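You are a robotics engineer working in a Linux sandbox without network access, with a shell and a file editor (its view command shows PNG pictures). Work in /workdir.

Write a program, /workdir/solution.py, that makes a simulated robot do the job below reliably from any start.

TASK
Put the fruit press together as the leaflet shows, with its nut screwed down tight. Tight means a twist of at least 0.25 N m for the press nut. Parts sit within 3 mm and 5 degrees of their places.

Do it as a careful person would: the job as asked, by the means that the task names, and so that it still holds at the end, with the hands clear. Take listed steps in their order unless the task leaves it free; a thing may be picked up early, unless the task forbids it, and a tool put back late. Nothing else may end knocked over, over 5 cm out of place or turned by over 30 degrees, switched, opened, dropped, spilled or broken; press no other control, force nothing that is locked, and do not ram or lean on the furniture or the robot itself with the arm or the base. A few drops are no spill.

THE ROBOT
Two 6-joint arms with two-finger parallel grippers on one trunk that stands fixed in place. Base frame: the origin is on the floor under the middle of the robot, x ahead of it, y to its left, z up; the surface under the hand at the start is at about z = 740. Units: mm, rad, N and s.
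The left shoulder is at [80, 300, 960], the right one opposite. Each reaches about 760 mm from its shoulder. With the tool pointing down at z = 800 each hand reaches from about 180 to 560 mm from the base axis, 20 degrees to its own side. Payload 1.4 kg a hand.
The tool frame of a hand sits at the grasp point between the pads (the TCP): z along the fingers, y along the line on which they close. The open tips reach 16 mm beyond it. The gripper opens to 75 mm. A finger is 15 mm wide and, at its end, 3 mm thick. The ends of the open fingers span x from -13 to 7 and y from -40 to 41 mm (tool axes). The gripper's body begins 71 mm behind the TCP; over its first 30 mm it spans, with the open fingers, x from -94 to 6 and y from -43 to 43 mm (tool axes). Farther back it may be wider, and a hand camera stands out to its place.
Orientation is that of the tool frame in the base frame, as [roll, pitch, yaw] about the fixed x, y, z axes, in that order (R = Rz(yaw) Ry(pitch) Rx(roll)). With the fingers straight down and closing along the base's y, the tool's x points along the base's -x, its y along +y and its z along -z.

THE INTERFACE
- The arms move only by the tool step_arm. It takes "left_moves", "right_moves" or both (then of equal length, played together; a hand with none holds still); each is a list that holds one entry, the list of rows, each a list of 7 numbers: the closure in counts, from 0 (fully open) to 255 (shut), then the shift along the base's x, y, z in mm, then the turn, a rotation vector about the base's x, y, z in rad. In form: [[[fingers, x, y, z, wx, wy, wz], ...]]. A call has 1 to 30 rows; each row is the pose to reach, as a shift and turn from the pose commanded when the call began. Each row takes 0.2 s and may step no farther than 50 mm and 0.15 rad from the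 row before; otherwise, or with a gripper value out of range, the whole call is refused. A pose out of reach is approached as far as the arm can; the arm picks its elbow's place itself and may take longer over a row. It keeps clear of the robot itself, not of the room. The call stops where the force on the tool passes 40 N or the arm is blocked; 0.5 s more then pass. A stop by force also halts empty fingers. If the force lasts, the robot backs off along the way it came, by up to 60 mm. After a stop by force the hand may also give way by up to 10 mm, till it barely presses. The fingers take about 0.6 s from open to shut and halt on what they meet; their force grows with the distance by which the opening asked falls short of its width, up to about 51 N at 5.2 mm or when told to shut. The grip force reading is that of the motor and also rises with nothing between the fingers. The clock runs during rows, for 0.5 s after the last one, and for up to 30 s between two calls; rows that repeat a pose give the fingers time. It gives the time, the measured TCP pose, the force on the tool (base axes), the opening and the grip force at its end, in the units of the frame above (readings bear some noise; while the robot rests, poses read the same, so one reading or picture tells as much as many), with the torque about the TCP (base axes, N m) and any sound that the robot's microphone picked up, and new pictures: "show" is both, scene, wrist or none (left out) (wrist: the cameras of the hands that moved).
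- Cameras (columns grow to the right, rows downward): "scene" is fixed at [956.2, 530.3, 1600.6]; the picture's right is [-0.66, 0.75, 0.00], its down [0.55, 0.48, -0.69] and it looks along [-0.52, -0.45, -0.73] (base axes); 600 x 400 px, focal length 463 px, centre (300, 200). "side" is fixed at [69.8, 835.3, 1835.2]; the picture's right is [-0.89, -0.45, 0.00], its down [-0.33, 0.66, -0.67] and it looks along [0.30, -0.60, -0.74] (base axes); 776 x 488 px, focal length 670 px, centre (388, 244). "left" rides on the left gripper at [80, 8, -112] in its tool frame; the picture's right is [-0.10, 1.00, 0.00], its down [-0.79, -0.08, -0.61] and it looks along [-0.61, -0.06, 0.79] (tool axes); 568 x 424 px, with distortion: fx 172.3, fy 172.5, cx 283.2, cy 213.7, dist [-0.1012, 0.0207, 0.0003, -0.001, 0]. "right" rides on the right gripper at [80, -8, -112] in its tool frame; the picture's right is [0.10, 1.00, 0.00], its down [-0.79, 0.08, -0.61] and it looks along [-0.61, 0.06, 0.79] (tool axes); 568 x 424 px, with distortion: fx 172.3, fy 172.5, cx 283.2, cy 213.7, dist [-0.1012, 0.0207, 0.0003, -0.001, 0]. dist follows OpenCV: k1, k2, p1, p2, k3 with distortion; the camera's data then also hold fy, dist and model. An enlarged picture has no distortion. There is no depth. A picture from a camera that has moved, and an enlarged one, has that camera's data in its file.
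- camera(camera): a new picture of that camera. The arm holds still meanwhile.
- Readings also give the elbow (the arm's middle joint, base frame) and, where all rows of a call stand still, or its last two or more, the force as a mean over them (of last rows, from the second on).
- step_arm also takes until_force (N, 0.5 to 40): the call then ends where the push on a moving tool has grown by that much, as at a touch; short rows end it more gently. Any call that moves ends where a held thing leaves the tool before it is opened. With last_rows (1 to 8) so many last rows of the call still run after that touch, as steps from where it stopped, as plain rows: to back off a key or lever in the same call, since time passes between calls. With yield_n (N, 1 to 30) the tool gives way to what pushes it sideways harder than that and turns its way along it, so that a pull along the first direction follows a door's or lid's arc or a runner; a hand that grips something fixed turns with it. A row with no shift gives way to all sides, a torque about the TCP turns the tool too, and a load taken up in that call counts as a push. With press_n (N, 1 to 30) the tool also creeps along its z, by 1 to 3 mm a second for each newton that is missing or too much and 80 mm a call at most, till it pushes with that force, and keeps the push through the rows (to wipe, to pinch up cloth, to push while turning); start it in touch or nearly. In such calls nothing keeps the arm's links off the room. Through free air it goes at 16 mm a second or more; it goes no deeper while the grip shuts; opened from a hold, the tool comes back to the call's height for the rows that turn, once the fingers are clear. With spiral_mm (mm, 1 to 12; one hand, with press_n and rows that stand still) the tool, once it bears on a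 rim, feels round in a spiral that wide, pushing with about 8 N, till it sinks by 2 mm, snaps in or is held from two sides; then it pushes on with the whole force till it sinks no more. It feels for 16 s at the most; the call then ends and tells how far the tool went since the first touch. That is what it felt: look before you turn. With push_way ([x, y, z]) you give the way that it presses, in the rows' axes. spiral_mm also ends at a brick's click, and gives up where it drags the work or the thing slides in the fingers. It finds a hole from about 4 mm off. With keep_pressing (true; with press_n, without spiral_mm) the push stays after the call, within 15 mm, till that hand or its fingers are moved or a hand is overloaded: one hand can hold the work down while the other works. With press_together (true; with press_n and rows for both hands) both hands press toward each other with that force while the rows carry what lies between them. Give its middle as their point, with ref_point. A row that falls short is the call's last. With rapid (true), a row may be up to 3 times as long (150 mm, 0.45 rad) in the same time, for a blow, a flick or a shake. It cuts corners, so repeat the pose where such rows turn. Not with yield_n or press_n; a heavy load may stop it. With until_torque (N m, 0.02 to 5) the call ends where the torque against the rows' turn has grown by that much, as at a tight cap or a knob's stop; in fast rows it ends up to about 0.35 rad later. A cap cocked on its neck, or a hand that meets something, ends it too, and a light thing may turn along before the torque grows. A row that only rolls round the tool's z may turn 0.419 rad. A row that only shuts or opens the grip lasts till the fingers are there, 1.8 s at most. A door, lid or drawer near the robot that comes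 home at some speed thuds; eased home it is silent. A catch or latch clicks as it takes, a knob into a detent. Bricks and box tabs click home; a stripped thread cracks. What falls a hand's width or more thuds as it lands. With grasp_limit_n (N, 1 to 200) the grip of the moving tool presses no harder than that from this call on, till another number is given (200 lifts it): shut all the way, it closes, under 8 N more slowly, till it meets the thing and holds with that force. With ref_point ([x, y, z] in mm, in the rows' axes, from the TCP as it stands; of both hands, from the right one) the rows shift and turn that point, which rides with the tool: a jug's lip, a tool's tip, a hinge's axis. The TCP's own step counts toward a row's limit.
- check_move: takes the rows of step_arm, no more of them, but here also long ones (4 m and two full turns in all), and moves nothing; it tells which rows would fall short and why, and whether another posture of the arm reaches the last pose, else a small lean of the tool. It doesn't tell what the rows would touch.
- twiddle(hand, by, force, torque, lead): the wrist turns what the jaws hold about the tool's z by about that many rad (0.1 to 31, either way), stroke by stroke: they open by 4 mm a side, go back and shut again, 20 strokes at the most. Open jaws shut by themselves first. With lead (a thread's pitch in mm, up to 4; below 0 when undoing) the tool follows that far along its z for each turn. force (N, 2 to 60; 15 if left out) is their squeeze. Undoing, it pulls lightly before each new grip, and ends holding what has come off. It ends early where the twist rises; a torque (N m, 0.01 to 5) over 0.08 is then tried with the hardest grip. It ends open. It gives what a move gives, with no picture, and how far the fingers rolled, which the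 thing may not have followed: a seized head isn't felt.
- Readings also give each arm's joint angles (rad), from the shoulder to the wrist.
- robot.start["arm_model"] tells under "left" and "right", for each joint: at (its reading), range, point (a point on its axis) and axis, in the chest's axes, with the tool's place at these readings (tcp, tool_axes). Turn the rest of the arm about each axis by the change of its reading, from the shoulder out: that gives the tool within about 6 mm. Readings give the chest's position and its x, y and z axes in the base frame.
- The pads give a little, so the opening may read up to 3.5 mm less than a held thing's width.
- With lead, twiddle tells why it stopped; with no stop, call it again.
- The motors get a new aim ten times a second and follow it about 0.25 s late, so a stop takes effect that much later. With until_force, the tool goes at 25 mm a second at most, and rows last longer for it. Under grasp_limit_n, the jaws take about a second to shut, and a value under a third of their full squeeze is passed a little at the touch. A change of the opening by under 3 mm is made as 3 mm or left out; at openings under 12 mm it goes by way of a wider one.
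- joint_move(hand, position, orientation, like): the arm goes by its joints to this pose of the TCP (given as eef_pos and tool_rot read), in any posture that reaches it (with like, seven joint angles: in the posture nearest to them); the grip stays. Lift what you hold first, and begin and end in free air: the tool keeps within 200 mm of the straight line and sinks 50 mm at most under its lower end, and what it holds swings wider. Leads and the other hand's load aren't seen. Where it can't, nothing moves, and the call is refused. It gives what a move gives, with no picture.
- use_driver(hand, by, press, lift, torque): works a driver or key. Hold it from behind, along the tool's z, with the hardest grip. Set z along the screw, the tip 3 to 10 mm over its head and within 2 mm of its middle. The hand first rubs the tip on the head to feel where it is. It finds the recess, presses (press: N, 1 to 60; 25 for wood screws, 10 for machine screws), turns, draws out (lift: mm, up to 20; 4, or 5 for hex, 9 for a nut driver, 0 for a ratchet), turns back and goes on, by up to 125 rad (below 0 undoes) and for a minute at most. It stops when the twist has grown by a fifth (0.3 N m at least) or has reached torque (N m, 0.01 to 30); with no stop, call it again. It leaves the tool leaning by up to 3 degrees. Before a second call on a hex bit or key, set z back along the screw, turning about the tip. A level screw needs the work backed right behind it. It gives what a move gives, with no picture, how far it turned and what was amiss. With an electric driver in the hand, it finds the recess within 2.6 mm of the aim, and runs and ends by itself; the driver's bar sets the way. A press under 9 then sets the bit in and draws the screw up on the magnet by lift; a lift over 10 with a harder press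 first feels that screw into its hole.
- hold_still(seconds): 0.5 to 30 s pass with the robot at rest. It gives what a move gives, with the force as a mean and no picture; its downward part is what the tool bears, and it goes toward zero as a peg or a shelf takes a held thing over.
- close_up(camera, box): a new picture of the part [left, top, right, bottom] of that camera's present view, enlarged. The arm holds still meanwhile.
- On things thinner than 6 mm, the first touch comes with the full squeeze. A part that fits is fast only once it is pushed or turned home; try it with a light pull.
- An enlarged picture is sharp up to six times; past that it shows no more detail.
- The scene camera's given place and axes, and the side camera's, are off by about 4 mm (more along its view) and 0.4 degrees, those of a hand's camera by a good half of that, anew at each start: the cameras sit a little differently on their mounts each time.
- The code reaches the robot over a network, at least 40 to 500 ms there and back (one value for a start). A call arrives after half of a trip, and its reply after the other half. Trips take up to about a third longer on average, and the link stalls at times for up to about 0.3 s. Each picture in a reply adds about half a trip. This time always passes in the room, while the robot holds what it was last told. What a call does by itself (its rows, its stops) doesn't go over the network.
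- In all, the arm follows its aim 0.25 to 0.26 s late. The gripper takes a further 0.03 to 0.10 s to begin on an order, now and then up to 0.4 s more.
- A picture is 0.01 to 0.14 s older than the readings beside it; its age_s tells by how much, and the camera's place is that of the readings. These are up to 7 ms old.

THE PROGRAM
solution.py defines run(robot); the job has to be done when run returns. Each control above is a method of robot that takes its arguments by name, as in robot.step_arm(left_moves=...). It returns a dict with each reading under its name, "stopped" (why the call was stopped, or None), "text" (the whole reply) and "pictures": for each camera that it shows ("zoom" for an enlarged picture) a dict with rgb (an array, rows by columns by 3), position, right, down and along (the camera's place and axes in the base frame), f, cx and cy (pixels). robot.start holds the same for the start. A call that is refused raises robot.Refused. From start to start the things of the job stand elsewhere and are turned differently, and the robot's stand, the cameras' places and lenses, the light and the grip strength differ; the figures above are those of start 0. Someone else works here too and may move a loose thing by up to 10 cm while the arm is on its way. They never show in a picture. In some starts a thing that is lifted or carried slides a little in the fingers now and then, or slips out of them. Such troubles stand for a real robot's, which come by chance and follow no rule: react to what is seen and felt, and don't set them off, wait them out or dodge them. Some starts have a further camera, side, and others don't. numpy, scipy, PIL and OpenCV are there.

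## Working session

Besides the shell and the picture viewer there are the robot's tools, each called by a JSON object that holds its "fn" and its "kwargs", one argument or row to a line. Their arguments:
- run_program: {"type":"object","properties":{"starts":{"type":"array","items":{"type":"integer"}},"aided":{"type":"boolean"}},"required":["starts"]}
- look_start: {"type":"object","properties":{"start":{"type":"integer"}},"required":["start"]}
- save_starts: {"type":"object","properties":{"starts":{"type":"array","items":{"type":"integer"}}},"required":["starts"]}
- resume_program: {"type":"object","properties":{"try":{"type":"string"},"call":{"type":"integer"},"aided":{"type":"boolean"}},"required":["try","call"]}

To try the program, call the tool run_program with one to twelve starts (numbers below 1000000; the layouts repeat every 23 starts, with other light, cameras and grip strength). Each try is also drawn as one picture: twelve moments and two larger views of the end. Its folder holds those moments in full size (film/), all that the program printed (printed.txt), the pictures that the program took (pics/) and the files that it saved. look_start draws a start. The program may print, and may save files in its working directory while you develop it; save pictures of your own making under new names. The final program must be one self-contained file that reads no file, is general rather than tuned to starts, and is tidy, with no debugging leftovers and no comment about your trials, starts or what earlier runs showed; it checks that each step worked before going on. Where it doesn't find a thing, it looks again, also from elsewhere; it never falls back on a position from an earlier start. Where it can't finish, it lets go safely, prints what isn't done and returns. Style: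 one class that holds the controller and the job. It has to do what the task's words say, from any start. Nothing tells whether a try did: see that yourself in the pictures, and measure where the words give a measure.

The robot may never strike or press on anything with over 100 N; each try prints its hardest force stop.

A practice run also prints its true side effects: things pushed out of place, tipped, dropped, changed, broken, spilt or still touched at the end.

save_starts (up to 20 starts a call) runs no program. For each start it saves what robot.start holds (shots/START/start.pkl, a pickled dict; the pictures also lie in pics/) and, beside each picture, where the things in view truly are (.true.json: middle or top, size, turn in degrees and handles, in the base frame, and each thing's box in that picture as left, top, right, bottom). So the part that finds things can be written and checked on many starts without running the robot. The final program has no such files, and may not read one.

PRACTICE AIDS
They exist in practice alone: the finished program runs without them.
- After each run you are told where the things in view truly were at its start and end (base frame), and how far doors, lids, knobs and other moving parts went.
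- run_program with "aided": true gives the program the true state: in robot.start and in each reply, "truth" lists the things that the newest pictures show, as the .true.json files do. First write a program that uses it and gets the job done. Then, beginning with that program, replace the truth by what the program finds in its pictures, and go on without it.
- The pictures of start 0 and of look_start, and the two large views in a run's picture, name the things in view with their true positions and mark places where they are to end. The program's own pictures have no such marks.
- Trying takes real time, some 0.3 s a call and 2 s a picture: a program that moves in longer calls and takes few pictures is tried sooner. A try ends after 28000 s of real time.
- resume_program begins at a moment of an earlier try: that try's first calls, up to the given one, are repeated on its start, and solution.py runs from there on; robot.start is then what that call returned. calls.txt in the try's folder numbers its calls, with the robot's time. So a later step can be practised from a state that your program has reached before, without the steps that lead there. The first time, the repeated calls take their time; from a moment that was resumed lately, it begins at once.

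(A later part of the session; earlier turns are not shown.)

```bash
cd /workdir && cat src/c_parts.py; cat dev/wrap.py
```

```text
# ----------------------------------------------------------------------------------------------------- gripper

PAD, TIP = np.array([-2.0, 0, 9]), np.array([0.0, 0, 15])  # in the tool frame
FINGERTIP = np.array([(-6, 0, 16), (6.5, 0, 16)])
RUN_UP = 16.0  # how far before a part a push on it begins

# A finger's sections in the tool frame: z, back x, front x, inner y and outer y (from the pad's face).
FINGER = np.array([(16, -7.4, 5.8, 0.4, 2.2), (10, -9.6, 6.5, 0, 3.4), (-2, -20.5, 5.4, 0.2, 5.9),
                   (-20, -36.1, 7.8, 1.3, 8.8), (-42, -57.6, 6.6, 3.0, 19.5), (-60, -94, 7, 3, 25)])


@cache
def gripper_shape(opening):
    half = opening / 2
    rings = [level(rect(back, front, half + inner, half + outer), z) for z, back, front, inner, outer in FINGER]
    finger = join([loft([rings[i + 1], rings[i]], RUBBER, 2.0) for i in range(len(rings) - 1)])
    lengthwise = (np.abs(finger.marks[:, 1, 2]) > 0.1) & (finger.marks[:, 0, 2] > -30)
    finger = join([plain(finger), only_marks(finger, lengthwise)])
    body = [box(-94, 8, -64, 64, -88, -57, RUBBER), box(-10, 70, -9, 9, -130, -112, RUBBER)]
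    return join([finger, mirrored(finger), *map(plain, body)])


@cache
def gripper_balls(opening):
    """Balls (x, y, z, radius) that fill the gripper and its camera."""
    balls = []
    for z in (14.7, 11.5, 8, 4, 0, -4, -8.5, -13, -18, -24, -31, -39, -49):
        radius = np.interp(-z, [-16, 9, 25, 36, 46], [2.4, 7, 13, 18, 25]) / 2
        back = np.interp(-z, [-16, 4, 20, 34, 41, 49], [-6, -20, -35, -50, -60, -90])
        xs = np.linspace(7 - radius, back + 1.3 * radius, int((7 - back) / max(3.5, 1.3 * radius)) + 1)
        balls += [(x, side * (opening / 2 + radius), z, radius) for x in xs for side in (1, -1)]
    balls += [(x, y, -73, 14) for x in (-83, -63, -44, -24, -4) for y in (-33, -11, 11, 33)]
    balls += [(-44, 0, -100, 32), (-44, 0, -130, 32), (-44, 0, -170, 42), (-82, 0, -97, 17), (86, 0, -118, 20)]
    return np.array(balls + [(x, 0, -121, 9) for x in range(-10, 70, 14)])


def placed_balls(tools, balls):
    return balls[:, :3] @ tools[:, :3, :3].transpose(0, 2, 1) + tools[:, None, :3, 3]


def arm_balls(hand, q, tools, balls):
    """For many postures: the centres of the balls on the tool and of some that fill the forearm, and their radii."""
    points = chain(hand, q)[1]
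    forearm = np.linspace(points[:, 2], points[:, 3], 6, axis=1)
    return np.hstack([placed_balls(tools, balls), forearm]), np.r_[balls[:, 3], np.full(6, 40.0)]


def clearance(centres, radii, obstacles, far=30.0, bench=1.0):
    """For each set of balls (sets x balls x 3), its least distance to the (solid, pose) pairs and to the bench, where
    the distance to the bench counts that many times."""
    x, y, z = np.moveaxis(centres, -1, 0).copy()
    least, reach = (bench * (z - BENCH_Z - radii)).min(1, initial=far), radii + far
    west, east, south, north, under = x - reach, x + reach, y - reach, y + reach, z - reach
    for solid, T in obstacles:
        corners = apply(T, np.vstack(solid.corners))
        low, high = corners.min(0), corners.max(0)
        near = (under < high[2]) & (east > low[0]) & (west < high[0]) & (north > low[1]) & (south < high[1])
        sets, balls = np.nonzero(near)
        if len(sets):
            np.minimum.at(least, sets, gaps(solid, apply(inv(T), centres[sets, balls])) - radii[balls])
    return least


def fits_around(solid, T, opening):
    """Whether the open gripper at that pose keeps off a solid, with some play between its fingers."""
    balls = gripper_balls(opening - 6)
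    return (gaps(solid, apply(T, balls[:, :3])) - balls[:, 3]).min() > -0.8


def may_rest(part, T, obstacles):
    """Whether a part at that pose touches the bench or an obstacle without running into any."""
    points = apply(T, np.vstack([part.skin, part.core]))
    return -4 < clearance(points[None], np.zeros(len(points)), obstacles, bench=0.6)[0] < 7


def leeway(part, poses, obstacles):
    """How far a part keeps off the obstacles in each of its poses on the bench."""
    skins = np.maximum(placed_balls(poses, part.skin), [-np.inf, -np.inf, BENCH_Z + 1])
    return clearance(skins, np.zeros(len(part.skin)), obstacles, bench=100)


def strokes(part, T):
    """Straight pushes of a fingertip on the side of a part at T: where the tip starts, its way, and the part's poses
    after each 10 mm from the touch on, for as long as the tip doesn't slip off."""
    middle = apply(T, part.middle)
    for R, aside in product(turned(16)[:, :3, :3], np.linspace(-0.8, 0.8, 7) * part.size):
        way, eye, poses = R[:, 0], middle + R @ [-200, aside, 0], [T]
        (reach,), (normal,), _ = cast(part.solid, apply(inv(T), eye), way[None] @ T[:3, :3])
        while len(poses) < 10 and poses[-1][:3, :3] @ normal @ way < -0.72:
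            tip = eye + (reach + 10 * len(poses) - 10) * way
            lever = tip - apply(poses[-1], part.middle)
            turn = 10 * np.cross(lever, way)[2] / (0.55 * part.size ** 2 + lever @ lever)
            poses.append(pose(tip + 10 * way, about(2, turn)) @ pose(-tip) @ poses[-1])
        if len(poses) > 3:
            yield np.r_[(eye + (reach - RUN_UP) * way)[:2], max(middle[2] - 7, BENCH_Z + 1)], way, np.array(poses)


def over(tools, height, axial=False):
    """Tool poses drawn back by that height: upward, though not along the closing line, or else along the fingers."""
    closing = tools[..., :3, 1]
    way = np.where(np.expand_dims(axial, -1), -tools[..., :3, 2], UP - closing * closing[..., 2:])
    return shifted(tools, height * unit(way))


def arm_shape(hand, q):
    """Rough solids for an arm's links."""
    T, points, axes = chain(hand, q)
    ends = [*points[1:5], apply(T, [-44, 0, -88])]
    links = []
    for a, b, across in zip(ends, ends[1:], [*axes[1:4], T[:3, 1]]):
        along = unit(b - a)
        link = plain(box(-42, 42, -42, 42, -30, np.linalg.norm(b - a) + 10, RUBBER, step=np.inf))
        links.append(moved(link, pose(a, np.column_stack([np.cross(across, along), across, along]))))
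    return join(links)


def arm_obstacles(hand, q, T, opening):
    """An arm in that posture, with its tool at T, as the other hand has to keep off it."""
    camera = box(66, 106, -20, 20, -138, -98, RUBBER, step=np.inf)
    return [(arm_shape(hand, q), np.eye(4)), (grown(join([gripper_shape(round(opening)), camera]), 7), T)]


# ------------------------------------------------------------------------------------------------------- parts
# A part's origin lies under its middle, on what it stands on. The base's x points away from its spout.

FLOOR, WALL_TOP, SPINDLE_TOP = 45.0, 65.6, 165.4
PLATE_TOP = FLOOR + 22
BLOCK_TOP = PLATE_TOP + 66
STAVE_TOP = FLOOR + 100
NUT_SEAT = BLOCK_TOP + 16
BAR_HEIGHT, CRANK_RADIUS = 29.6, 48.0  # on the nut
RACK_SLOTS = 42.0 * np.arange(-2, 3)
GAP_TO_TAKE, GAP_TO_LEAVE = 14.0, 8.0  # how much wider than a part the fingers open


def drum(radius, z0, z1, look=BENCH):
    return plain(lathe([(0, z0), (radius, z0), (radius, z1), (0, z1)], look))


def base_shape():
    wall = lathe([(95.2, FLOOR), (98.5, 41.2), (100.5, 41.2), (102.33, 65), (98.1, 65)], RED, (-2.977, 2.977), 4)
    outer = (wall.marks[:, 0, 2] > 60) | (np.hypot(*wall.marks[:, 0, :2].T) > 100)
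    pocket = join([box(57.87, 61.91, -11, 11, FLOOR, WALL_TOP, RED), box(72.42, 77.56, -11, 11, FLOOR, WALL_TOP, RED)])
    divider = loft([level([(65.6, -3.5), (74.05, -6.1), (74.05, 6.1), (65.6, 3.5)], z) for z in (FLOOR, 65.8)], RED)
    foot = box(95, 126.1, -13.6, 13.6, 0, 6.4, RED)
    half = join([box(-135.3, -98, 15.73, 19.44, FLOOR, 65, RED), box(-112.95, -109.05, 11, 15.73, FLOOR, 64, RED),
                 box(-121.8, -117.85, 11, 15.73, FLOOR, 64, RED), box(-2, 2, 8.9, 58, FLOOR, 53, RED)])
    return join([plain(wall), only_marks(wall, outer), drum(100, 41.2, FLOOR, RED), half, mirrored(half),
                 box(-135.3, -95, -19.3, 19.3, 41.2, FLOOR, RED),
                 around(join([moved(pocket, standing(yaw=np.pi / 10)), divider]), 10),
                 around(join([plain(foot), only_marks(foot, foot.marks[:, 0, 0] > 110)]), 3),
                 drum(8.16, FLOOR, 99.6, RED),
                 lathe([(0, 99.6), (8.16, 99.6), (8.16, 163), (4.4, SPINDLE_TOP), (0, SPINDLE_TOP)], STEEL)])


def plate_shape():
    angles = np.arccos(3 / 56) * np.linspace(-1, 1, 31)
    arc = list(56.1 * np.column_stack([np.cos(angles), np.sin(angles)]))

    def slab(outline, step=np.inf):
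        return loft([level(outline, 0), level(outline, 22)], OAK, step)

    side = join([slab([(3, 10), (55, 10)] + arc[18::2]), box(5, 28, 39.1, 46.1, 22, 29.7, OAK, top=(2, 2))])
    return join([only_marks(slab(arc + [(3.1, 9.9), (9.8, 9.9), (9.8, -9.9), (3.1, -9.9)], 3.0)), side, mirrored(side),
                 slab([(9.8, -10), (55, -10), (56, 0), (55, 10), (9.8, 10)]), box(16, 49.8, -12.1, 12.1, 22, 42, OAK)])


def rack_shape():
    ends = zip([-101.8, *(RACK_SLOTS + 5.9)], [*(RACK_SLOTS - 5.9), 101.8])
    teeth = [box(a, b, -30, 30, 7, 27.4, PINE) for a, b in ends]
    return join([box(-101.8, 101.8, -30, 30, 0, 7, PINE, step=4), *teeth])


def holder_shape():
    return join([box(-20.7, 20.7, -25, 25, 0, 7, PINE), around(box(2.9, 20.7, -25, 25, 7, 17.5, PINE), 2)])


def hoop_shape():
    lip = lathe([(62.7, 20), (77.2, 20), (77.2, 22), (62.7, 22)], STEEL, step=5)
    shown = (lip.marks[:, 0, 2] > 21) | (np.hypot(*lip.marks[:, 0, :2].T) < 64)
    band = lathe([(75.2, 0), (77.2, 0), (77.2, 20), (75.2, 20)], STEEL)
    return join([plain(lip), only_marks(lip, shown), plain(band)])


def collar_shape():
    rings = join([lathe([(8.73, 0), (18.05, 0), (18.05, 16), (8.73, 16)], IRON),
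                  lathe([(17, 0), (28.05, 0), (28.05, 8.9), (17, 8.9)], IRON)])
    seam = (np.abs(np.hypot(*rings.marks[:, 0, :2].T) - 17.5) < 1) & (rings.marks[:, 0, 2] < 10)
    return join([new_shape(rings.corners, rings.planes, rings.looks, rods=rings.rods), only_marks(rings, ~seam)])


def nut_shape():
    bar = lathe([(0, 17), (6.1, 17), (6.1, 58.2), (3.8, 60.5), (0, 60.5)], STEEL)
    return join([lathe([(0, 0), (17, 0), (17, 36.5), (12.8, 40.7), (0, 40.7)], RED, step=2),
                 around(moved(bar, pose([0, 0, BAR_HEIGHT], about(1, np.pi / 2))), 2)])


def tool_turn(yaw, lean):
    """The tool pointing down, leaned forward about its closing line, then turned about the vertical."""
    return about(2, yaw) @ about(1, -np.asarray(lean)) @ DOWNWARD


def grips(closing, width, places, heights, cost=0.0, rest=np.eye(4), slant=0.0, axial=False):
    """Grips on a part that rests so: at that yaw of the closing line, with the pads over each of the places and the
    fingertips at each of the heights. With a slant, which reaches farther, the closing line slopes and the part swings
    into line about its top edge as the fingers shut; if axial, they come along their length instead of straight down.
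    Each grip is the tool's pose in the part's frame and its opening as it comes, the same as it holds, how little it
    is liked, and whether it is axial."""
    leans = np.radians(range(-50, 71, 5))
    for yaw, lean, xy, height in product((closing - np.pi / 2, closing + np.pi / 2), leans, places, heights):
        R = tool_turn(yaw, lean)
        pad = np.r_[xy, height - ((FINGERTIP - PAD) @ R.T)[:, 2].min()]
        come = inv(rest) @ pose(pad, rot(slant * about(2, closing)[:, 1]) @ R) @ pose(-PAD)
        hold = inv(rest) @ pose(pad + 18 * abs(slant) * UP, R) @ pose(-PAD)
        off_centre = np.linalg.norm(xy - np.mean(places, 0))
        yield (come, round(min(width + GAP_TO_TAKE + 55 * abs(slant), 75)), hold, width,
               cost + 0.8 * (lean - 0.2) ** 2 + 0.01 * off_centre + 0.04 * (height - heights[0]), axial)


def kind(name, shape, turns, solid=None, mass=0.0, ways=(), approach=(), **traits):
    """A kind of part. turns: how often in a full turn it looks alike. solid: what stands in the hand's way. ways: the
    grips on it. approach: the stops (aside along its x, height) on the way into its place, the last one just over its
    guides. Further traits: fits, how often in a turn it fits its place; lying, the poses that it may fall over into;
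    flips, whether it looks alike upside down; give, how far it may shift and swing in a sound grip; slides, whether
    its place leaves it play; drop, the height from which it is let go."""
    solid = solid or plain(shape)
    skin = np.vstack([shape.marks[:, 0]] + solid.corners)
    low, high = skin.min(0), skin.max(0)
    core = np.random.default_rng(0).uniform(low, high, (3000, 3))
    core = core[gaps(shape, core) < 0][:60]
    traits = {'fits': turns, 'lying': [], 'flips': False, 'give': (1.5, 0.022), 'slides': False, 'drop': 0, **traits}
    part = SimpleNamespace(**traits, name=name, shape=shape, turns=turns, solid=solid, mass=mass,
                           skin=skin[np.unique((skin / 9).round(), axis=0, return_index=True)[1]],
                           core=core, middle=(low + high) / 2,
                           size=np.linalg.norm(high - low) / 2, approach=np.array([(x, 0, z) for x, z in approach]))
    part.core_looks = np.array(shape.looks)[gaps(shape, core, np.argmin)]
    part.rests = [pose(-part.middle * [1, 1, 0])] + part.lying
    part.likes = turned(turns)
    if part.flips:
        part.likes = np.vstack([part.likes, part.likes @ pose(2 * part.middle, about(0, np.pi))])
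    columns = zip(*(grip for way in ways for grip in way if fits_around(solid, *grip[:2])))
    names = 'comes', 'spans', 'holds', 'widths', 'costs', 'axial'
    part.grips = SimpleNamespace(**dict(zip(names, map(np.array, columns))))
    return part


def loaded(stand, part, places, turns=1):
    """A stand with parts at those places in it, as one thing to look for."""
    pieces = [(stand, np.eye(4))] + [(part, T) for T in places]
    return kind(part.name, join([moved(piece.shape, T) for piece, T in pieces]), turns, stand.solid, pieces=pieces)


def tipped(axis, length, thickness):
    """The pose on the bench of a box of that length that has fallen over about that axis."""
    R = about(axis, np.pi / 2)
    return pose(thickness / 2 * UP - R @ (length / 2 * UP), R)


def upside_down(height):
    return pose(height * UP, about(0, np.pi))


def along_x(*xs):
    return [(x, 0) for x in xs]


def along_y(*ys):
    return [(0, y) for y in ys]


BASE = kind('base', base_shape(), 1, join([
    around(loft([level([(55, -15), (101, -27), (101, 27), (55, 15)], z) for z in (40, 66)], RED), 12), drum(60, 40, 54),
    drum(8.3, 54, SPINDLE_TOP), box(-136, -95, -20, 20, 40, 65.5, RED),
    around(join([box(80, 105, -14, 14, 0, 40, RED), box(95, 127, -14, 14, 0, 12, RED)]), 3)]))
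RACK = kind('rack', rack_shape(), 2, box(-102, 102, -30, 30, 0, 28, PINE))
HOLDER = kind('holder', holder_shape(), 2, box(-21, 21, -25, 25, 0, 18, PINE))
STRAINER = kind('strainer', box(-1.6, 1.6, -14.9, 14.9, 0, 36, STEEL, step=2), 2, None, 0.02,
                [grips(0, 3, along_y(-4, 0, 4), [23.5]), grips(0, 3, along_y(-12, 12), [23.5], 0.6, axial=True),
                 grips(np.pi / 2, 30, along_x(12, 9, 0), [0.6], 0.3, tipped(1, 36, 3.2))],
                [(0, 34), (0, 23)], lying=[tipped(1, 36, 3.2)], flips=True, give=(1.0, 0.015))
PLATE_ON_EDGE = pose(-3 * UP, about(1, -np.pi / 2))
PLATE = kind('half plate', plate_shape(), 1, None, 0.08,
             [grips(np.pi / 2, 24, along_x(22, 27, 33, 38, 42), [25, 29, 32]),
              grips(0, 34, [(33, y) for y in (-8, -4, 0, 4, 8)], [25, 29], 0.3),
              grips(np.pi / 2, 7, list(product((11, 17), (-42.6, 42.6))), [22], 0.6),
              grips(0, 22, [(-11, y) for y in (-27, 27)], [30], 0.6, PLATE_ON_EDGE),
              grips(0, 52, [(29, y) for y in (-17, 17)], [23], 0.6, upside_down(42))],
             [(12, 40), (0, 25)], lying=[PLATE_ON_EDGE, upside_down(42)], slides=True)
BLOCK = kind('block', box(-12, 12, -40.1, 40.1, 0, 66, BEECH), 2, None, 0.09,
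             [grips(0, 24, along_y(-34, -30, -23, -12, 0, 12, 23, 30, 34), [42, 48, 53]),
              *(grips(0, 24, along_y(-12, 0, 12), [34], 2.5 * abs(a), slant=a) for a in (-0.75, -0.6, 0.6, 0.75)),
              grips(np.pi / 2, 66, [(0, 0)], [56], 0.6, tipped(0, 66, 80.2)),
              grips(0, 66, along_y(28, 15, 0), [3, 8], 0.6, tipped(1, 66, 24))],
             [(8, 34), (0.5, 12)], lying=[tipped(0, 66, 80.2), tipped(1, 66, 24)], flips=True, slides=True)
STAVE = kind('stave', box(-5.05, 5.05, -16.5, 16.5, 0, 100, OAK, top=(1.8, 2), foot=(1.8, 2)), 2, None, 0.025,
             [grips(0, 10, along_y(-6, -3, 0, 3, 6), [76, 80]), grips(np.pi / 2, 33, [(0, 0)], [78, 84], 0.3),
              grips(np.pi / 2, 33, along_x(40, 32, 16, 0), [1.5], 0.6, tipped(1, 100, 10.1)),
              grips(0, 10, along_y(40, 20, 0), [16], 0.9, tipped(0, 100, 33))],
             [(0, 36), (0, 24)], lying=[tipped(1, 100, 10.1), tipped(0, 100, 33)], flips=True, give=(0.7, 0.007))
HOOP = kind('hoop', hoop_shape(), 36, None, 0.2, [grips(0, 14.5, [(70, 0)], [10])], [(0, 34), (0, 23)],
            give=(1.5, 0.05), slides=True, drop=8)
COLLAR = kind('collar', collar_shape(), 24, join([drum(28, 0, 9), drum(18, 9, 16)]), 0.2,
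              [grips(0, 36, [(0, 0)], [8.5]), grips(0, 56, [(0, 0)], [4], 0.6, upside_down(16))],
              [(0, 48), (0, 37)], lying=[upside_down(16)])
NUT_ON_SIDE = pose([0, 20, 17], about(0, np.pi / 2))
NUT = kind('nut', nut_shape(), 2, join([drum(17, 0, 41), box(-60.5, 60.5, -6, 6, 23.5, 35.7, STEEL)]), 0.29,
           [grips(np.pi / 2, 34, [(0, 0)], [14, 26]), grips(np.pi / 2, 34, [(0, 0)], [27], 0.6, upside_down(40.7)),
            grips(np.pi / 2, 12, [(x, 20 - BAR_HEIGHT) for x in (-37, 37)], [9], 0.9, NUT_ON_SIDE)],
           [(0, 19), (0, 9)], lying=[NUT_ON_SIDE, upside_down(40.7)], fits=24)

# Stands, with the places of what they hold at the start.
STANDS = [(RACK, STAVE, [standing(x, 0, 8) for x in RACK_SLOTS]), (HOLDER, STRAINER, [standing(z=8)])]
DECK = [(-130, -440), (163, -440), (170, -433), (170, 433), (163, 440), (-130, 440)]
TRUNK = join([drum(60, 100, 900, RUBBER), loft([level(DECK, 48), level(DECK, 122)], RUBBER, np.inf),
              *(moved(drum(63, 100, 330, RUBBER), pose(point * [1, 1, 0])) for point in SHOULDER.values())])
LEAFLET_ZONE = loft([level(rect(190, 500, -320, 230), 0), level(rect(350, 400, -320, 230), 250)], BENCH, np.inf)

# The leaflet's steps: each part and its place on the base.
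STAVE_ANGLES = np.radians([18, -18, 54, -54, -90, 90, 126, -126, 162, -162])
STEPS = ([(STRAINER, standing(-115.4, 0, FLOOR))]
         + [(PLATE, standing(0, 0, FLOOR, yaw)) for yaw in (0, np.pi)]
         + [(BLOCK, standing(yaw=yaw) @ standing(25.5, 0, PLATE_TOP)) for yaw in (np.pi / 2, -np.pi / 2)]
         + [(STAVE, standing(yaw=yaw) @ standing(67.2, 0, FLOOR)) for yaw in STAVE_ANGLES]
         + [(HOOP, standing(z=STAVE_TOP - 19)), (COLLAR, standing(z=BLOCK_TOP)), (NUT, standing(z=SPINDLE_TOP - 5))])


# ======================================================================== dev wrapper
import pickle, time, traceback, os, sys
np.set_printoptions(precision=2, suppress=True, linewidth=200)
_D = SimpleNamespace(log=None, t0=time.time(), clock=0, n=0, depth=0, job=None, truth=[], quiet=0, rec=None, last=None)
_NAMES = {id(v.shape): k for k, v in list(globals().items()) if hasattr(v, 'shape') and hasattr(v, 'skin')}


def say(*a):
    print('%6.1f %5.0f ' % (_D.clock, time.time() - _D.t0) + ' ' * _D.depth, *a, file=_D.log, flush=True)


def _p(T):
    return '[%.1f %.1f %.1f y%.1f t%.1f]' % (*T[:3, 3], np.degrees(yaw_of(T)), np.degrees(tilt_of(T)))


def _x(x):
    return '[%.1f %.1f %.1f | %.1f %.1f %.1f]' % (*x[:3], *np.degrees(x[3:]))


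def _s(a):
    if isinstance(a, np.ndarray) and a.shape == (4, 4): return _p(a)
    if isinstance(a, np.ndarray): return str(a.ravel()) if a.size < 7 else '<%s>' % (a.shape,)
    if hasattr(a, 'merit') and hasattr(a, 'come'): return '{%s %s merit %.2f w%d/%d lean %.0f pad %s %s -> %s%s}' % (a.thing.part.name, a.hand, a.merit, a.thing.part.grips.widths[a.grip], a.thing.part.grips.spans[a.grip], np.degrees(np.arctan2(-a.come[2, 0], -a.come[2, 2])), apply(a.come, PAD).round(), _p(a.start), _p(a.end), (' NUDGE' if a.nudge else '') if a.final else ' RELAY' if not a.onward else ' HANDOVER')
    if hasattr(a, 'merit'): return 'ways'
    if hasattr(a, 'part'): return a.part.name + _p(a.pose)
    if hasattr(a, 'skin'): return a.name
    if hasattr(a, 'rgb'): return 'v%d' % a.number
    if isinstance(a, (list, tuple)): return '(' + ' '.join(map(_s, a[:6])) + ')'
    if isinstance(a, (float, np.floating)): return '%.2f' % a
    if isinstance(a, (str, int, bool, np.bool_, type(None))): return str(a)
    if isinstance(a, SimpleNamespace) and not hasattr(a, 'planes'): return '{' + ' '.join(k + '=' + _s(v) for k, v in vars(a).items()) + '}'
    return '.'


class _Robot:
    def __init__(s, robot): s.robot, s.start, s.Refused, s.calls = robot, robot.start, robot.Refused, 0

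    def __getattr__(s, name):
        def call(**kw):
            r = getattr(s.robot, name)(**kw); s.calls += 1
            _D.clock = r.get('clock', _D.clock); _D.last = r
            if r.get('truth'): _D.truth = r['truth']
            extra = [l for l in r['text'].split('\n') if not l.strip().startswith(('stops so far', 'left_', 'right_', 'clock', 'chest', 'truth', 'left joints', 'right joints'))]
            if name != 'close_up' and (r.get('stopped') or any(extra)): say('ROBOT', name, r.get('stopped'), extra)
            return r
        return call


def _draw(view, shape, T, others, text):
    im = (255 * (view.rgb / 255) ** 0.7).astype(np.uint8)
    E = visible_edges(view, shape, T, others)
    if len(E.uv):
        for uv, w, g in zip(E.uv, E.way, nearest_peaks(*edge_peaks(view, E, 4), np.zeros(len(E.uv)), 1.2)[1]):
            t = w[::-1] * [1, -1]
            cv2.line(im, tuple(np.rint((uv - t) * 16).astype(int)), tuple(np.rint((uv + t) * 16).astype(int)), (0, 255, 255) if g > .4 else (255, 0, 255), 1, cv2.LINE_AA, 4)
    cv2.putText(im, text, (3, 30), 0, .5, (255, 255, 0))
    return im[..., ::-1]


_TRUTH = {'STAVE': 'oak stave', 'PLATE': 'half plate', 'BLOCK': 'press block', 'HOOP': 'steel hoop', 'COLLAR': 'thrust collar'}


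def _truth(name, T):
    near = [t for t in _D.truth if t['name'] == _TRUTH.get(name)]
    if not near: return ''
    c = apply(T, {'STAVE': [0, 0, 50], 'PLATE': [29.5, 0, 21], 'BLOCK': [0, 0, 33], 'HOOP': [0, 0, 11.5], 'COLLAR': [0, 0, 8]}[name])
    t = min(near, key=lambda t: np.linalg.norm(c - t['centre']))
    return 'TRUE-EST %s yaw %s tilt %s' % (np.array(t['centre']) - c, t['yaw'], t['tilt'])


_fit = fit


def fit(views, shape, prior, cov, others, *a, **kw):
    f = _fit(views, shape, prior, cov, others, *a, **kw)
    if not _D.quiet:
        name = _NAMES.get(id(shape), 'shape%d' % len(shape.looks))
        say('fit', name, _s(views), 'sup %.2f n %d' % (f.support, f.count), _x(offset(f.pose, prior)), _p(f.pose), _truth(name, f.pose))
        for v in views: cv2.imwrite('fits/%03d_%s.jpg' % (v.number, name), _draw(v, shape, f.pose, others, '%s %.2f' % (name, f.support)))
        pickle.dump(('fit', name, [(v.number, v.camera) for v in views], prior, cov, [(_NAMES.get(id(s)), T) for s, T in others], f.pose, f.support), _D.rec); _D.rec.flush()
    return f


def _wrap(name, quiet=False, result=True):
    if not hasattr(PressAssembler, name): return
    inner = getattr(PressAssembler, name)

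    def outer(self, *a, **kw):
        say(name, *map(_s, a), *(k + '=' + _s(v) for k, v in kw.items())); _D.depth += 1; _D.quiet += quiet
        try: r = inner(self, *a, **kw)
        except RuntimeError as e:
            if not hasattr(e, 'said'): say('TROUBLE', e); e.said = True
            raise
        finally: _D.depth -= 1; _D.quiet -= quiet
        if r is not None and result: say(' ->', _s(r))
        return r
    setattr(PressAssembler, name, outer)


_look, _follow = PressAssembler.look, PressAssembler.follow


def _dev_look(self, camera, points):
    v = _look(self, camera, points); _D.n += 1; v.number = _D.n
    pic = dict(_D.last['pictures']['zoom']); pic['rgb'] = cv2.imencode('.png', pic['rgb'])[1]
    pickle.dump(('view', v.number, camera, pic, v.camera, {h: (a.opening, self.tool(h)) for h, a in self.arms.items()}), _D.rec); _D.rec.flush()
    return v


def _dev_follow(self, hand, postures, *a, **kw):
    q0 = self.posture(hand)
    try: return _follow(self, hand, postures, *a, **kw)
    finally:
        arm = self.arms[hand]; T = self.tool_for(hand, postures[-1]); pt = arm.hold[:3, 3] if arm.held else PAD
        say('.', 'call', self.robot.calls, hand[0], len(postures), 'miss', apply(self.tool(hand), pt) - apply(T, pt), 'F', arm.force, 'open %.1f' % arm.opening)
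        pickle.dump(('move', hand, q0, np.array(postures), self.posture(hand), inverse(hand, arm.aim), arm.joints, arm.force, _D.last[hand + '_moment'], self.load(hand), kw), _D.rec)


PressAssembler.look, PressAssembler.follow = _dev_look, _dev_follow
for _n in 'park calibrate learn_fingers survey travel do_step choose take put examine_hold lower jiggle leave hunt free_hands audit shove unload tighten strain crank choose_crank'.split(): _wrap(_n)
_wrap('find', quiet=True); _wrap('find_base', quiet=True)
_make_out = PressAssembler.make_out


def _dev_make_out(self, thing, views, places, guesses):
    pickle.dump(('make_out', self.things.index(thing), [(v.number, v.camera) for v in views], places, guesses, _state(self), [t.lost for t in self.things]), _D.rec); _D.rec.flush()
    _D.quiet += 1
    try: r = _make_out(self, thing, views, places, guesses)
    finally: _D.quiet -= 1
    say('make_out', thing.part.name, _s(views), r, _p(thing.pose), 'truth', [(t['centre'], t['yaw'], t['tilt']) for t in _D.truth if t['name'] == _TRUTH.get(_NAMES[id(thing.part.shape)]) and (thing.part is not STAVE or t['tilt'] > 3)])
    if r: fit(views, self.with_contents(thing).shape, thing.pose, doubt(1, 1, 0.01, 0.01), self.shapes(thing, *self.contents(thing)), False)
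    return r


PressAssembler.make_out = _dev_make_out


def _state(job):
    return dict(errors=job.errors, cov=job.cov, mounts=job.mounts, working=job.working, bias={h: a.bias for h, a in job.arms.items()},
                aim={h: a.aim for h, a in job.arms.items()}, closure={h: a.closure for h, a in job.arms.items()}, calls=job.robot.calls, bench=job.bench,
                things=[(_NAMES[id(t.part.shape)], t.pose, t.placed) for t in job.things],
                held={h: ([t is a.held for t in job.things].index(True), a.hold, a.width) for h, a in job.arms.items() if a.held})


def _restore(job, st):
    job.errors, job.cov, job.mounts, job.working = st['errors'], st['cov'], st['mounts'], st['working']
    if not isinstance(job.working, set): job.working = {job.working} - {None}
    job.things = [Thing(globals()[n], T, p) for n, T, p in st['things']]; job.base = job.things[0]
    for h, a in job.arms.items(): a.bias, a.aim, a.closure, a.astray = st['bias'][h], st['aim'][h], st['closure'][h], False
    if job.cov[33, 33] > 1e-3:
        for h in SIDE:
            r = np.arange(69)[ARM[h]][REST]; job.errors[r] = 0; job.cov[r] = 0; job.cov[:, r] = 0; job.cov[r, r] = ARM_SPREAD[REST] ** 2
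    job.robot.calls = st['calls']; job.bench = st['bench']
    for h, (i, hold, width) in st.get('held', {}).items(): job.arms[h].held, job.arms[h].hold, job.arms[h].first_hold, job.arms[h].width = job.things[i], hold, hold, width


def mark(job, name):
    pickle.dump(_state(job), open('states/%s.pkl' % name, 'wb')); say('=== MARK', name, 'after call', job.robot.calls)


if hasattr(PressAssembler, 'do_step'):
    _do_step = PressAssembler.do_step

    def _dev_step(self):
        number = len(STEPS) - len(self.open_steps())
        pickle.dump(_state(self), open('states/%02d.pkl' % number, 'wb')); say('=== STEP', number, 'after call', self.robot.calls)
        return _do_step(self)
    PressAssembler.do_step = _dev_step


def _main(job):
    job.assemble()


def run(robot):
    _D.log = open('log.txt', 'w'); _D.rec = open('rec.pkl', 'wb'); _D.t0 = time.time()
    for d in ('fits', 'states'): os.makedirs(d, exist_ok=True)
    if 'scene' not in robot.start['pictures'] or 'left' not in robot.start['pictures']:
        robot.start['pictures'].update(pickle.load(open(_FROM + '/states/pictures.pkl', 'rb')))
    pickle.dump({k: v for k, v in robot.start['pictures'].items() if k != 'zoom'}, open('states/pictures.pkl', 'wb'))
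    _D.job = job = PressAssembler(_Robot(robot)); _D.last = robot.start
    try: _main(job)
    except Exception: say(traceback.format_exc()); print(traceback.format_exc()[-300:])
    pickle.dump(_state(job), open('states/end.pkl', 'wb')); say('END cpu %.0f' % time.process_time())
```

```bash
cd /workdir && grep -n "=== STEP 15" -A 140 runs/042_start156/log.txt | grep -v " \. call" | cut -c1-230 | head -90
```

```text
705: 656.1  1064  === STEP 15 after call 432
706- 656.1  1064  do_step
707- 656.1  1064   choose (hoop[686.6 288.5 740.0 y-2.9 t0.0]) ([0.0 0.0 126.0 y0.0 t0.0])
708- 656.1  1064    -> {hoop left merit 3.95 w14/28 lean 35 pad [70.  0. 21.] [686.6 288.5 740.0 y117.1 t0.0] -> [0.0 0.0 126.0 y70.0 t0.0]}
709- 656.1  1064   take {hoop left merit 3.95 w14/28 lean 35 pad [70.  0. 21.] [686.6 288.5 740.0 y117.1 t0.0] -> [0.0 0.0 126.0 y70.0 t0.0]}
710- 656.1  1064    travel left [648.6 347.7 806.8 y-152.9 t145.0]
712- 663.0  1070    fit HOOP (v94) sup 0.49 n 175 [-4.5 3.5 -2.1 | -0.1 -0.2 -0.2] [682.1 292.0 737.9 y116.9 t0.2] TRUE-EST [-1.05 -2.02  1.59] yaw -67.0 tilt 0
720- 671.8  1077   put {hoop left merit 3.95 w14/28 lean 35 pad [70.  0. 21.] [686.6 288.5 740.0 y117.1 t0.0] -> [0.0 0.0 126.0 y70.0 t0.0]}
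721- 671.8  1077    travel left [543.5 15.9 926.6 y159.8 t144.5]
723- 675.1  1082    examine_hold left True
724- 675.1  1083     fit BASE (v95) sup 0.74 n 638 [0.0 0.0 -0.0 | -0.0 0.0 -0.0] [524.1 -51.5 740.0 y-0.2 t0.0] 
725- 675.1  1085     fit BASE (v96) sup 0.71 n 320 [-0.9 -0.2 -0.9 | 0.0 0.1 0.0] [523.1 -51.7 739.1 y-0.1 t0.1] 
726- 675.1  1085     fit HOOP (v95 v96) sup 0.59 n 246 [-5.3 0.6 8.2 | -1.7 2.5 0.5] [517.8 -53.6 913.6 y70.0 t2.6] TRUE-EST [-5.12  1.23 -3.11] yaw -121.0 tilt 4
727- 675.1  1085     fit HOOP (v95 v96) sup 0.56 n 243 [-4.7 1.2 9.8 | -0.2 2.5 0.5] [518.4 -53.0 915.2 y70.0 t1.8] TRUE-EST [-5.71  0.92 -4.73] yaw -121.0 tilt 4
728- 675.1  1086     fit HOOP (v95 v96) sup 0.56 n 242 [-4.7 1.2 9.9 | -0.1 2.5 0.6] [518.3 -53.0 915.3 y70.0 t1.7] TRUE-EST [-5.67  0.92 -4.82] yaw -121.0 tilt 4
732- 679.0  1089    lower left [524.1 -51.6 874.0 y69.8 t0.0] 15.00
734- 680.4  1090     jiggle left [548.5 14.5 899.1 y157.5 t142.7] 3 3
736- 687.8  1101     jiggle left [548.5 14.5 897.6 y157.5 t142.7] 6.50 3
738- 697.7  1115     jiggle left [548.5 14.5 897.5 y157.5 t142.7] 4 7
740- 705.7  1124     -> True
747- 710.7  1137    leave left
750- 713.9  1140    fit BASE (v97) sup 0.72 n 655 [0.0 0.0 -0.0 | -0.0 -0.0 -0.0] [524.2 -51.6 740.0 y-0.2 t0.0] 
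751- 713.9  1142    fit BASE (v98) sup 0.72 n 341 [-0.1 1.1 -0.0 | 0.1 0.1 0.0] [524.0 -50.4 740.0 y-0.1 t0.1] 
752- 713.9  1143    fit HOOP (v97 v98) sup 0.65 n 345 [-0.2 -2.7 -0.4 | -0.8 0.4 0.6] [523.9 -54.3 865.6 y70.4 t0.9] TRUE-EST [-3.96  3.15 -0.06] yaw -122.0 tilt 0
753- 713.9  1143   choose (hoop[523.9 -54.3 865.6 y70.4 t0.9]) ([0.0 0.0 126.0 y0.0 t0.0])
754- 713.9  1144    -> {hoop left merit 3.89 w14/28 lean 35 pad [70.  0. 21.] [523.9 -54.3 865.6 y-179.6 t0.9] -> [0.0 0.0 126.0 y180.0 t0.0] NUDGE}
755- 713.9  1144   take {hoop left merit 3.89 w14/28 lean 35 pad [70.  0. 21.] [523.9 -54.3 865.6 y-179.6 t0.9] -> [0.0 0.0 126.0 y180.0 t0.0] NUDGE}
756- 713.9  1144    travel left [454.3 -47.7 932.7 y90.7 t144.2]
758- 719.1  1148    fit BASE (v99) sup 0.73 n 685 [0.0 0.0 -0.0 | -0.0 -0.0 0.0] [524.1 -51.6 740.0 y-0.2 t0.0] 
759- 719.1  1150    fit BASE (v100) sup 0.73 n 284 [0.2 -0.3 0.0 | -0.0 -0.0 -0.0] [524.2 -51.8 740.0 y-0.2 t0.0] 
760- 719.1  1150    fit HOOP (v99 v100) sup 0.47 n 421 [0.1 1.0 0.7 | 0.5 -0.1 4.7] [523.9 -53.3 866.3 y-174.9 t0.4] TRUE-EST [-4.    2.22 -0.78] yaw -122.0 tilt 0
761- 719.1  1150    fit HOOP (v99 v100) sup 0.57 n 419 [-0.3 0.5 0.3 | 0.2 0.3 4.8] [523.6 -53.8 865.9 y-174.7 t0.8] TRUE-EST [-3.67  2.69 -0.39] yaw -122.0 tilt 0
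768- 727.3  1156    TROUBLE the fingers missed the hoop
769- 727.3  1156   free_hands
771- 729.7  1158   audit
772- 729.7  1158    travel right [500.9 -104.0 1015.1 y-106.0 t154.2]
773- 729.7  1158     park left
776- 741.2  1166    fit BASE (v101) sup 0.62 n 564 [0.3 0.7 0.3 | 0.1 -0.0 -0.1] [524.3 -50.9 740.3 y-0.2 t0.1] 
777- 741.2  1167    travel right [454.4 -21.2 1008.4 y162.3 t148.5]
779- 745.3  1171    fit BASE (v102) sup 0.73 n 595 [-0.0 0.1 0.0 | 0.0 0.0 0.0] [524.0 -51.5 740.0 y-0.1 t0.0] 
780- 745.3  1172    fit STAVE (v101 v102 v103) sup 0.43 n 241 [-1.5 0.7 2.2 | 0.7 1.1 0.2] [458.3 -30.2 788.2 y-18.5 t1.5] TRUE-EST [-3.51  1.68 -3.17] yaw 162.0 tilt 0
781- 745.3  1173    fit STAVE (v101 v102 v103) sup 0.40 n 187 [0.2 -0.4 -0.1 | -0.1 -0.1 0.1] [484.4 -106.2 785.5 y53.9 t0.2] TRUE-EST [-3.52  1.22 -0.48] yaw -126.0 tilt 0
782- 745.3  1173    fit STAVE (v101 v102 v103) sup 0.37 n 183 [0.4 0.0 -0.3 | 1.3 -0.1 -0.4] [524.2 15.9 785.2 y89.5 t1.4] TRUE-EST [-4.19  1.34 -0.21] yaw -90.0 tilt 2
783- 745.3  1174    fit STAVE (v101 v102 v103) sup 0.28 n 284 [-0.1 -0.1 0.2 | -0.2 -0.3 -0.7] [460.5 -73.4 785.6 y17.5 t0.9] TRUE-EST [-4.05  1.79 -0.57] yaw -162.0 tilt 0
784- 745.3  1174    fit STAVE (v101 v102 v103) sup 0.43 n 248 [-0.4 -0.1 -0.8 | 0.6 -0.2 -0.1] [563.7 2.5 784.5 y53.0 t0.7] TRUE-EST [-4.5   0.98  0.51] yaw -126.0 tilt 2
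785- 745.3  1175    fit STAVE (v101 v102 v103) sup 0.57 n 228 [0.2 0.0 -0.4 | 0.7 -1.7 -0.5] [588.0 -31.3 785.5 y16.9 t2.3] TRUE-EST [-3.11  1.88 -0.42] yaw -162.0 tilt 1
786- 745.3  1175    fit STAVE (v101 v102 v103) sup 0.51 n 191 [-0.3 -0.3 -0.7 | -0.3 0.1 0.1] [587.9 -72.6 785.1 y162.1 t0.1] TRUE-EST [-3.83  1.53 -0.1 ] yaw -18.0 tilt 0
787- 745.3  1176    fit STAVE (v101 v102 v103) sup 0.46 n 211 [0.4 0.1 -0.6 | -0.6 -0.5 -0.2] [563.8 -106.0 785.1 y125.7 t0.9] TRUE-EST [-3.37  1.34 -0.11] yaw -54.0 tilt 0
788- 745.3  1177    fit STAVE (v101 v102 v103) sup 0.43 n 254 [1.6 0.1 -0.8 | -0.6 -0.0 0.2] [524.1 -118.7 784.8 y90.8 t0.8] TRUE-EST [-4.62  1.25  0.24] yaw -90.0 tilt 0
789- 745.3  1177    fit STAVE (v101 v102 v103) sup 0.36 n 230 [0.3 0.5 -0.4 | -2.1 0.2 0.9] [485.0 3.1 785.4 y126.6 t2.2] TRUE-EST [-4.11 -0.98 -0.34] yaw -54.0 tilt 1
790- 745.3  1178   hunt stave[484.2 -105.7 785.6 y53.7 t0.3] [0.0 67.2 45.0 y90.0 t0.0]
791- 745.3  1178    travel right [461.4 -147.6 1025.5 y-109.6 t159.9]
793- 754.0  1184    fit BASE (v104) sup 0.56 n 783 [0.8 0.5 0.6 | 0.1 -0.1 -0.0] [524.8 -51.1 740.6 y-0.2 t0.1] 
794- 754.0  1184    travel right [423.6 -73.5 1019.7 y158.8 t154.2]
796- 758.0  1188    fit BASE (v105) sup 0.53 n 945 [-0.2 0.0 0.1 | 0.0 0.0 -0.0] [523.8 -51.5 740.1 y-0.2 t0.0] 
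797- 758.0  1201    make_out stave (v104 v105 v106) False [484.2 -105.7 785.6 y53.7 t0.3] truth []
798- 758.0  1201    travel right [438.4 -118.2 1025.5 y-155.4 t159.9]
800- 768.1  1206    fit BASE (v107) sup 0.57 n 798 [0.3 -0.7 -0.2 | -0.0 -0.0 -0.1] [524.3 -52.3 739.8 y-0.2 t0.1] 
801- 768.1  1228    make_out stave (v104 v105 v106 v107 v108) False [484.2 -105.8 785.6 y53.7 t0.3] truth []
802- 768.1  1228    travel right [442.3 -261.3 1060.4 y-110.8 t142.8]
804- 783.7  1238    fit BASE (v109) sup 0.61 n 797 [-0.1 -1.2 -1.1 | -0.1 0.0 -0.0] [523.9 -52.8 738.9 y-0.2 t0.2] 
805- 783.7  1238    travel right [369.3 -76.5 1076.1 y171.2 t148.5]
807- 788.5  1243    fit BASE (v110) sup 0.53 n 964 [0.2 1.4 0.3 | 0.1 -0.0 0.0] [524.2 -50.2 740.3 y-0.1 t0.1] 
808- 788.5  1257    make_out stave (v109 v110 v111) True [483.5 -105.7 784.3 y52.7 t0.9] truth []
809- 788.5  1257    fit STAVE (v109 v110 v111) sup 0.52 n 224 [-0.1 -0.2 -0.2 | -0.1 0.1 -0.0] [483.4 -105.8 784.1 y52.7 t1.0] TRUE-EST [-3.16  0.44  0.92] yaw -126.0 tilt 0
810- 788.5  1257   hunt stave[523.9 15.9 785.6 y89.9 t0.2] [0.0 67.2 45.0 y90.0 t0.0]
811- 788.5  1257    travel left [421.0 -18.6 1000.8 y-165.6 t142.8]
812- 788.5  1257     park right
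815- 810.7  1273    fit BASE (v112) sup 0.56 n 833 [-0.2 0.8 0.7 | 0.0 0.0 -0.0] [523.8 -50.7 740.7 y-0.2 t0.0] 
816- 810.7  1273    travel left [492.7 119.9 1000.8 y102.7 t142.8]
818- 815.4  1278    fit BASE (v113) sup 0.66 n 758 [-0.6 2.2 -2.4 | 0.3 0.1 0.0] [523.5 -49.2 737.6 y-0.1 t0.3] 
819- 815.4  1287    make_out stave (v112 v113 v114) False [523.9 16.0 785.6 y89.9 t0.2] truth []
820- 815.4  1287    travel left [461.8 44.9 1018.6 y148.5 t154.2]
822- 825.6  1296    fit BASE (v115) sup 0.58 n 826 [-0.3 -0.1 0.0 | -0.0 0.0 -0.0] [523.8 -51.6 740.0 y-0.2 t0.0] 
823- 825.6  1309    make_out stave (v112 v113 v114 v115 v116) False [523.9 16.0 785.6 y89.9 t0.2] truth []
824- 825.6  1309    travel left [367.0 4.4 1059.4 y-178.8 t142.8]
826- 839.2  1321    fit BASE (v117) sup 0.59 n 798 [2.3 -0.3 2.1 | -0.1 -0.3 0.1] [526.4 -51.8 742.1 y-0.1 t0.3] 
827- 839.2  1321    travel left [451.9 162.6 1059.4 y117.1 t142.8]
829- 843.5  1326    fit BASE (v118) sup 0.71 n 725 [-0.4 2.4 -2.2 | 0.2 0.1 0.1] [523.7 -49.1 737.8 y-0.1 t0.3] 
830- 843.5  1337    make_out stave (v117 v118 v119) False [523.9 16.0 785.6 y89.9 t0.2] truth []
831- 843.5  1337    travel left [408.8 82.5 1075.0 y149.1 t148.5]
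833- 855.5  1347    fit BASE (v120) sup 0.59 n 808 [0.9 0.6 0.3 | 0.0 -0.1 0.0] [525.0 -50.8 740.3 y-0.1 t0.1] 
834- 855.5  1364    make_out stave (v117 v118 v119 v120 v121) False [523.9 16.0 785.6 y89.9 t0.2] truth []
835- 855.5  1364    travel left [427.9 135.6 1064.9 y-160.8 t148.5]
837- 873.9  1375    fit BASE (v122) sup 0.57 n 687 [-0.3 1.5 -0.8 | 0.1 0.0 0.0] [523.7 -49.9 739.2 y-0.1 t0.2] 
838- 873.9  1375    travel left [451.8 276.7 1064.9 y135.0 t148.5]
840- 877.9  1379    fit BASE (v123) sup 0.69 n 751 [-1.7 2.4 -3.2 | 0.3 0.2 0.0] [522.3 -49.0 736.8 y-0.2 t0.3] 
841- 877.9  1388    make_out stave (v122 v123 v124) True [525.5 14.7 787.7 y91.8 t1.0] truth []
842- 877.9  1388    fit STAVE (v122 v123 v124) sup 0.51 n 255 [0.2 -0.1 0.4 | 0.1 0.0 0.0] [525.7 14.6 788.1 y91.8 t1.1] TRUE-EST [-5.75  2.37 -3.1 ] yaw -90.0 tilt 2
843- 877.9  1388   hunt stave[460.5 -73.2 785.4 y18.2 t0.6] [0.0 67.2 45.0 y90.0 t0.0]
```

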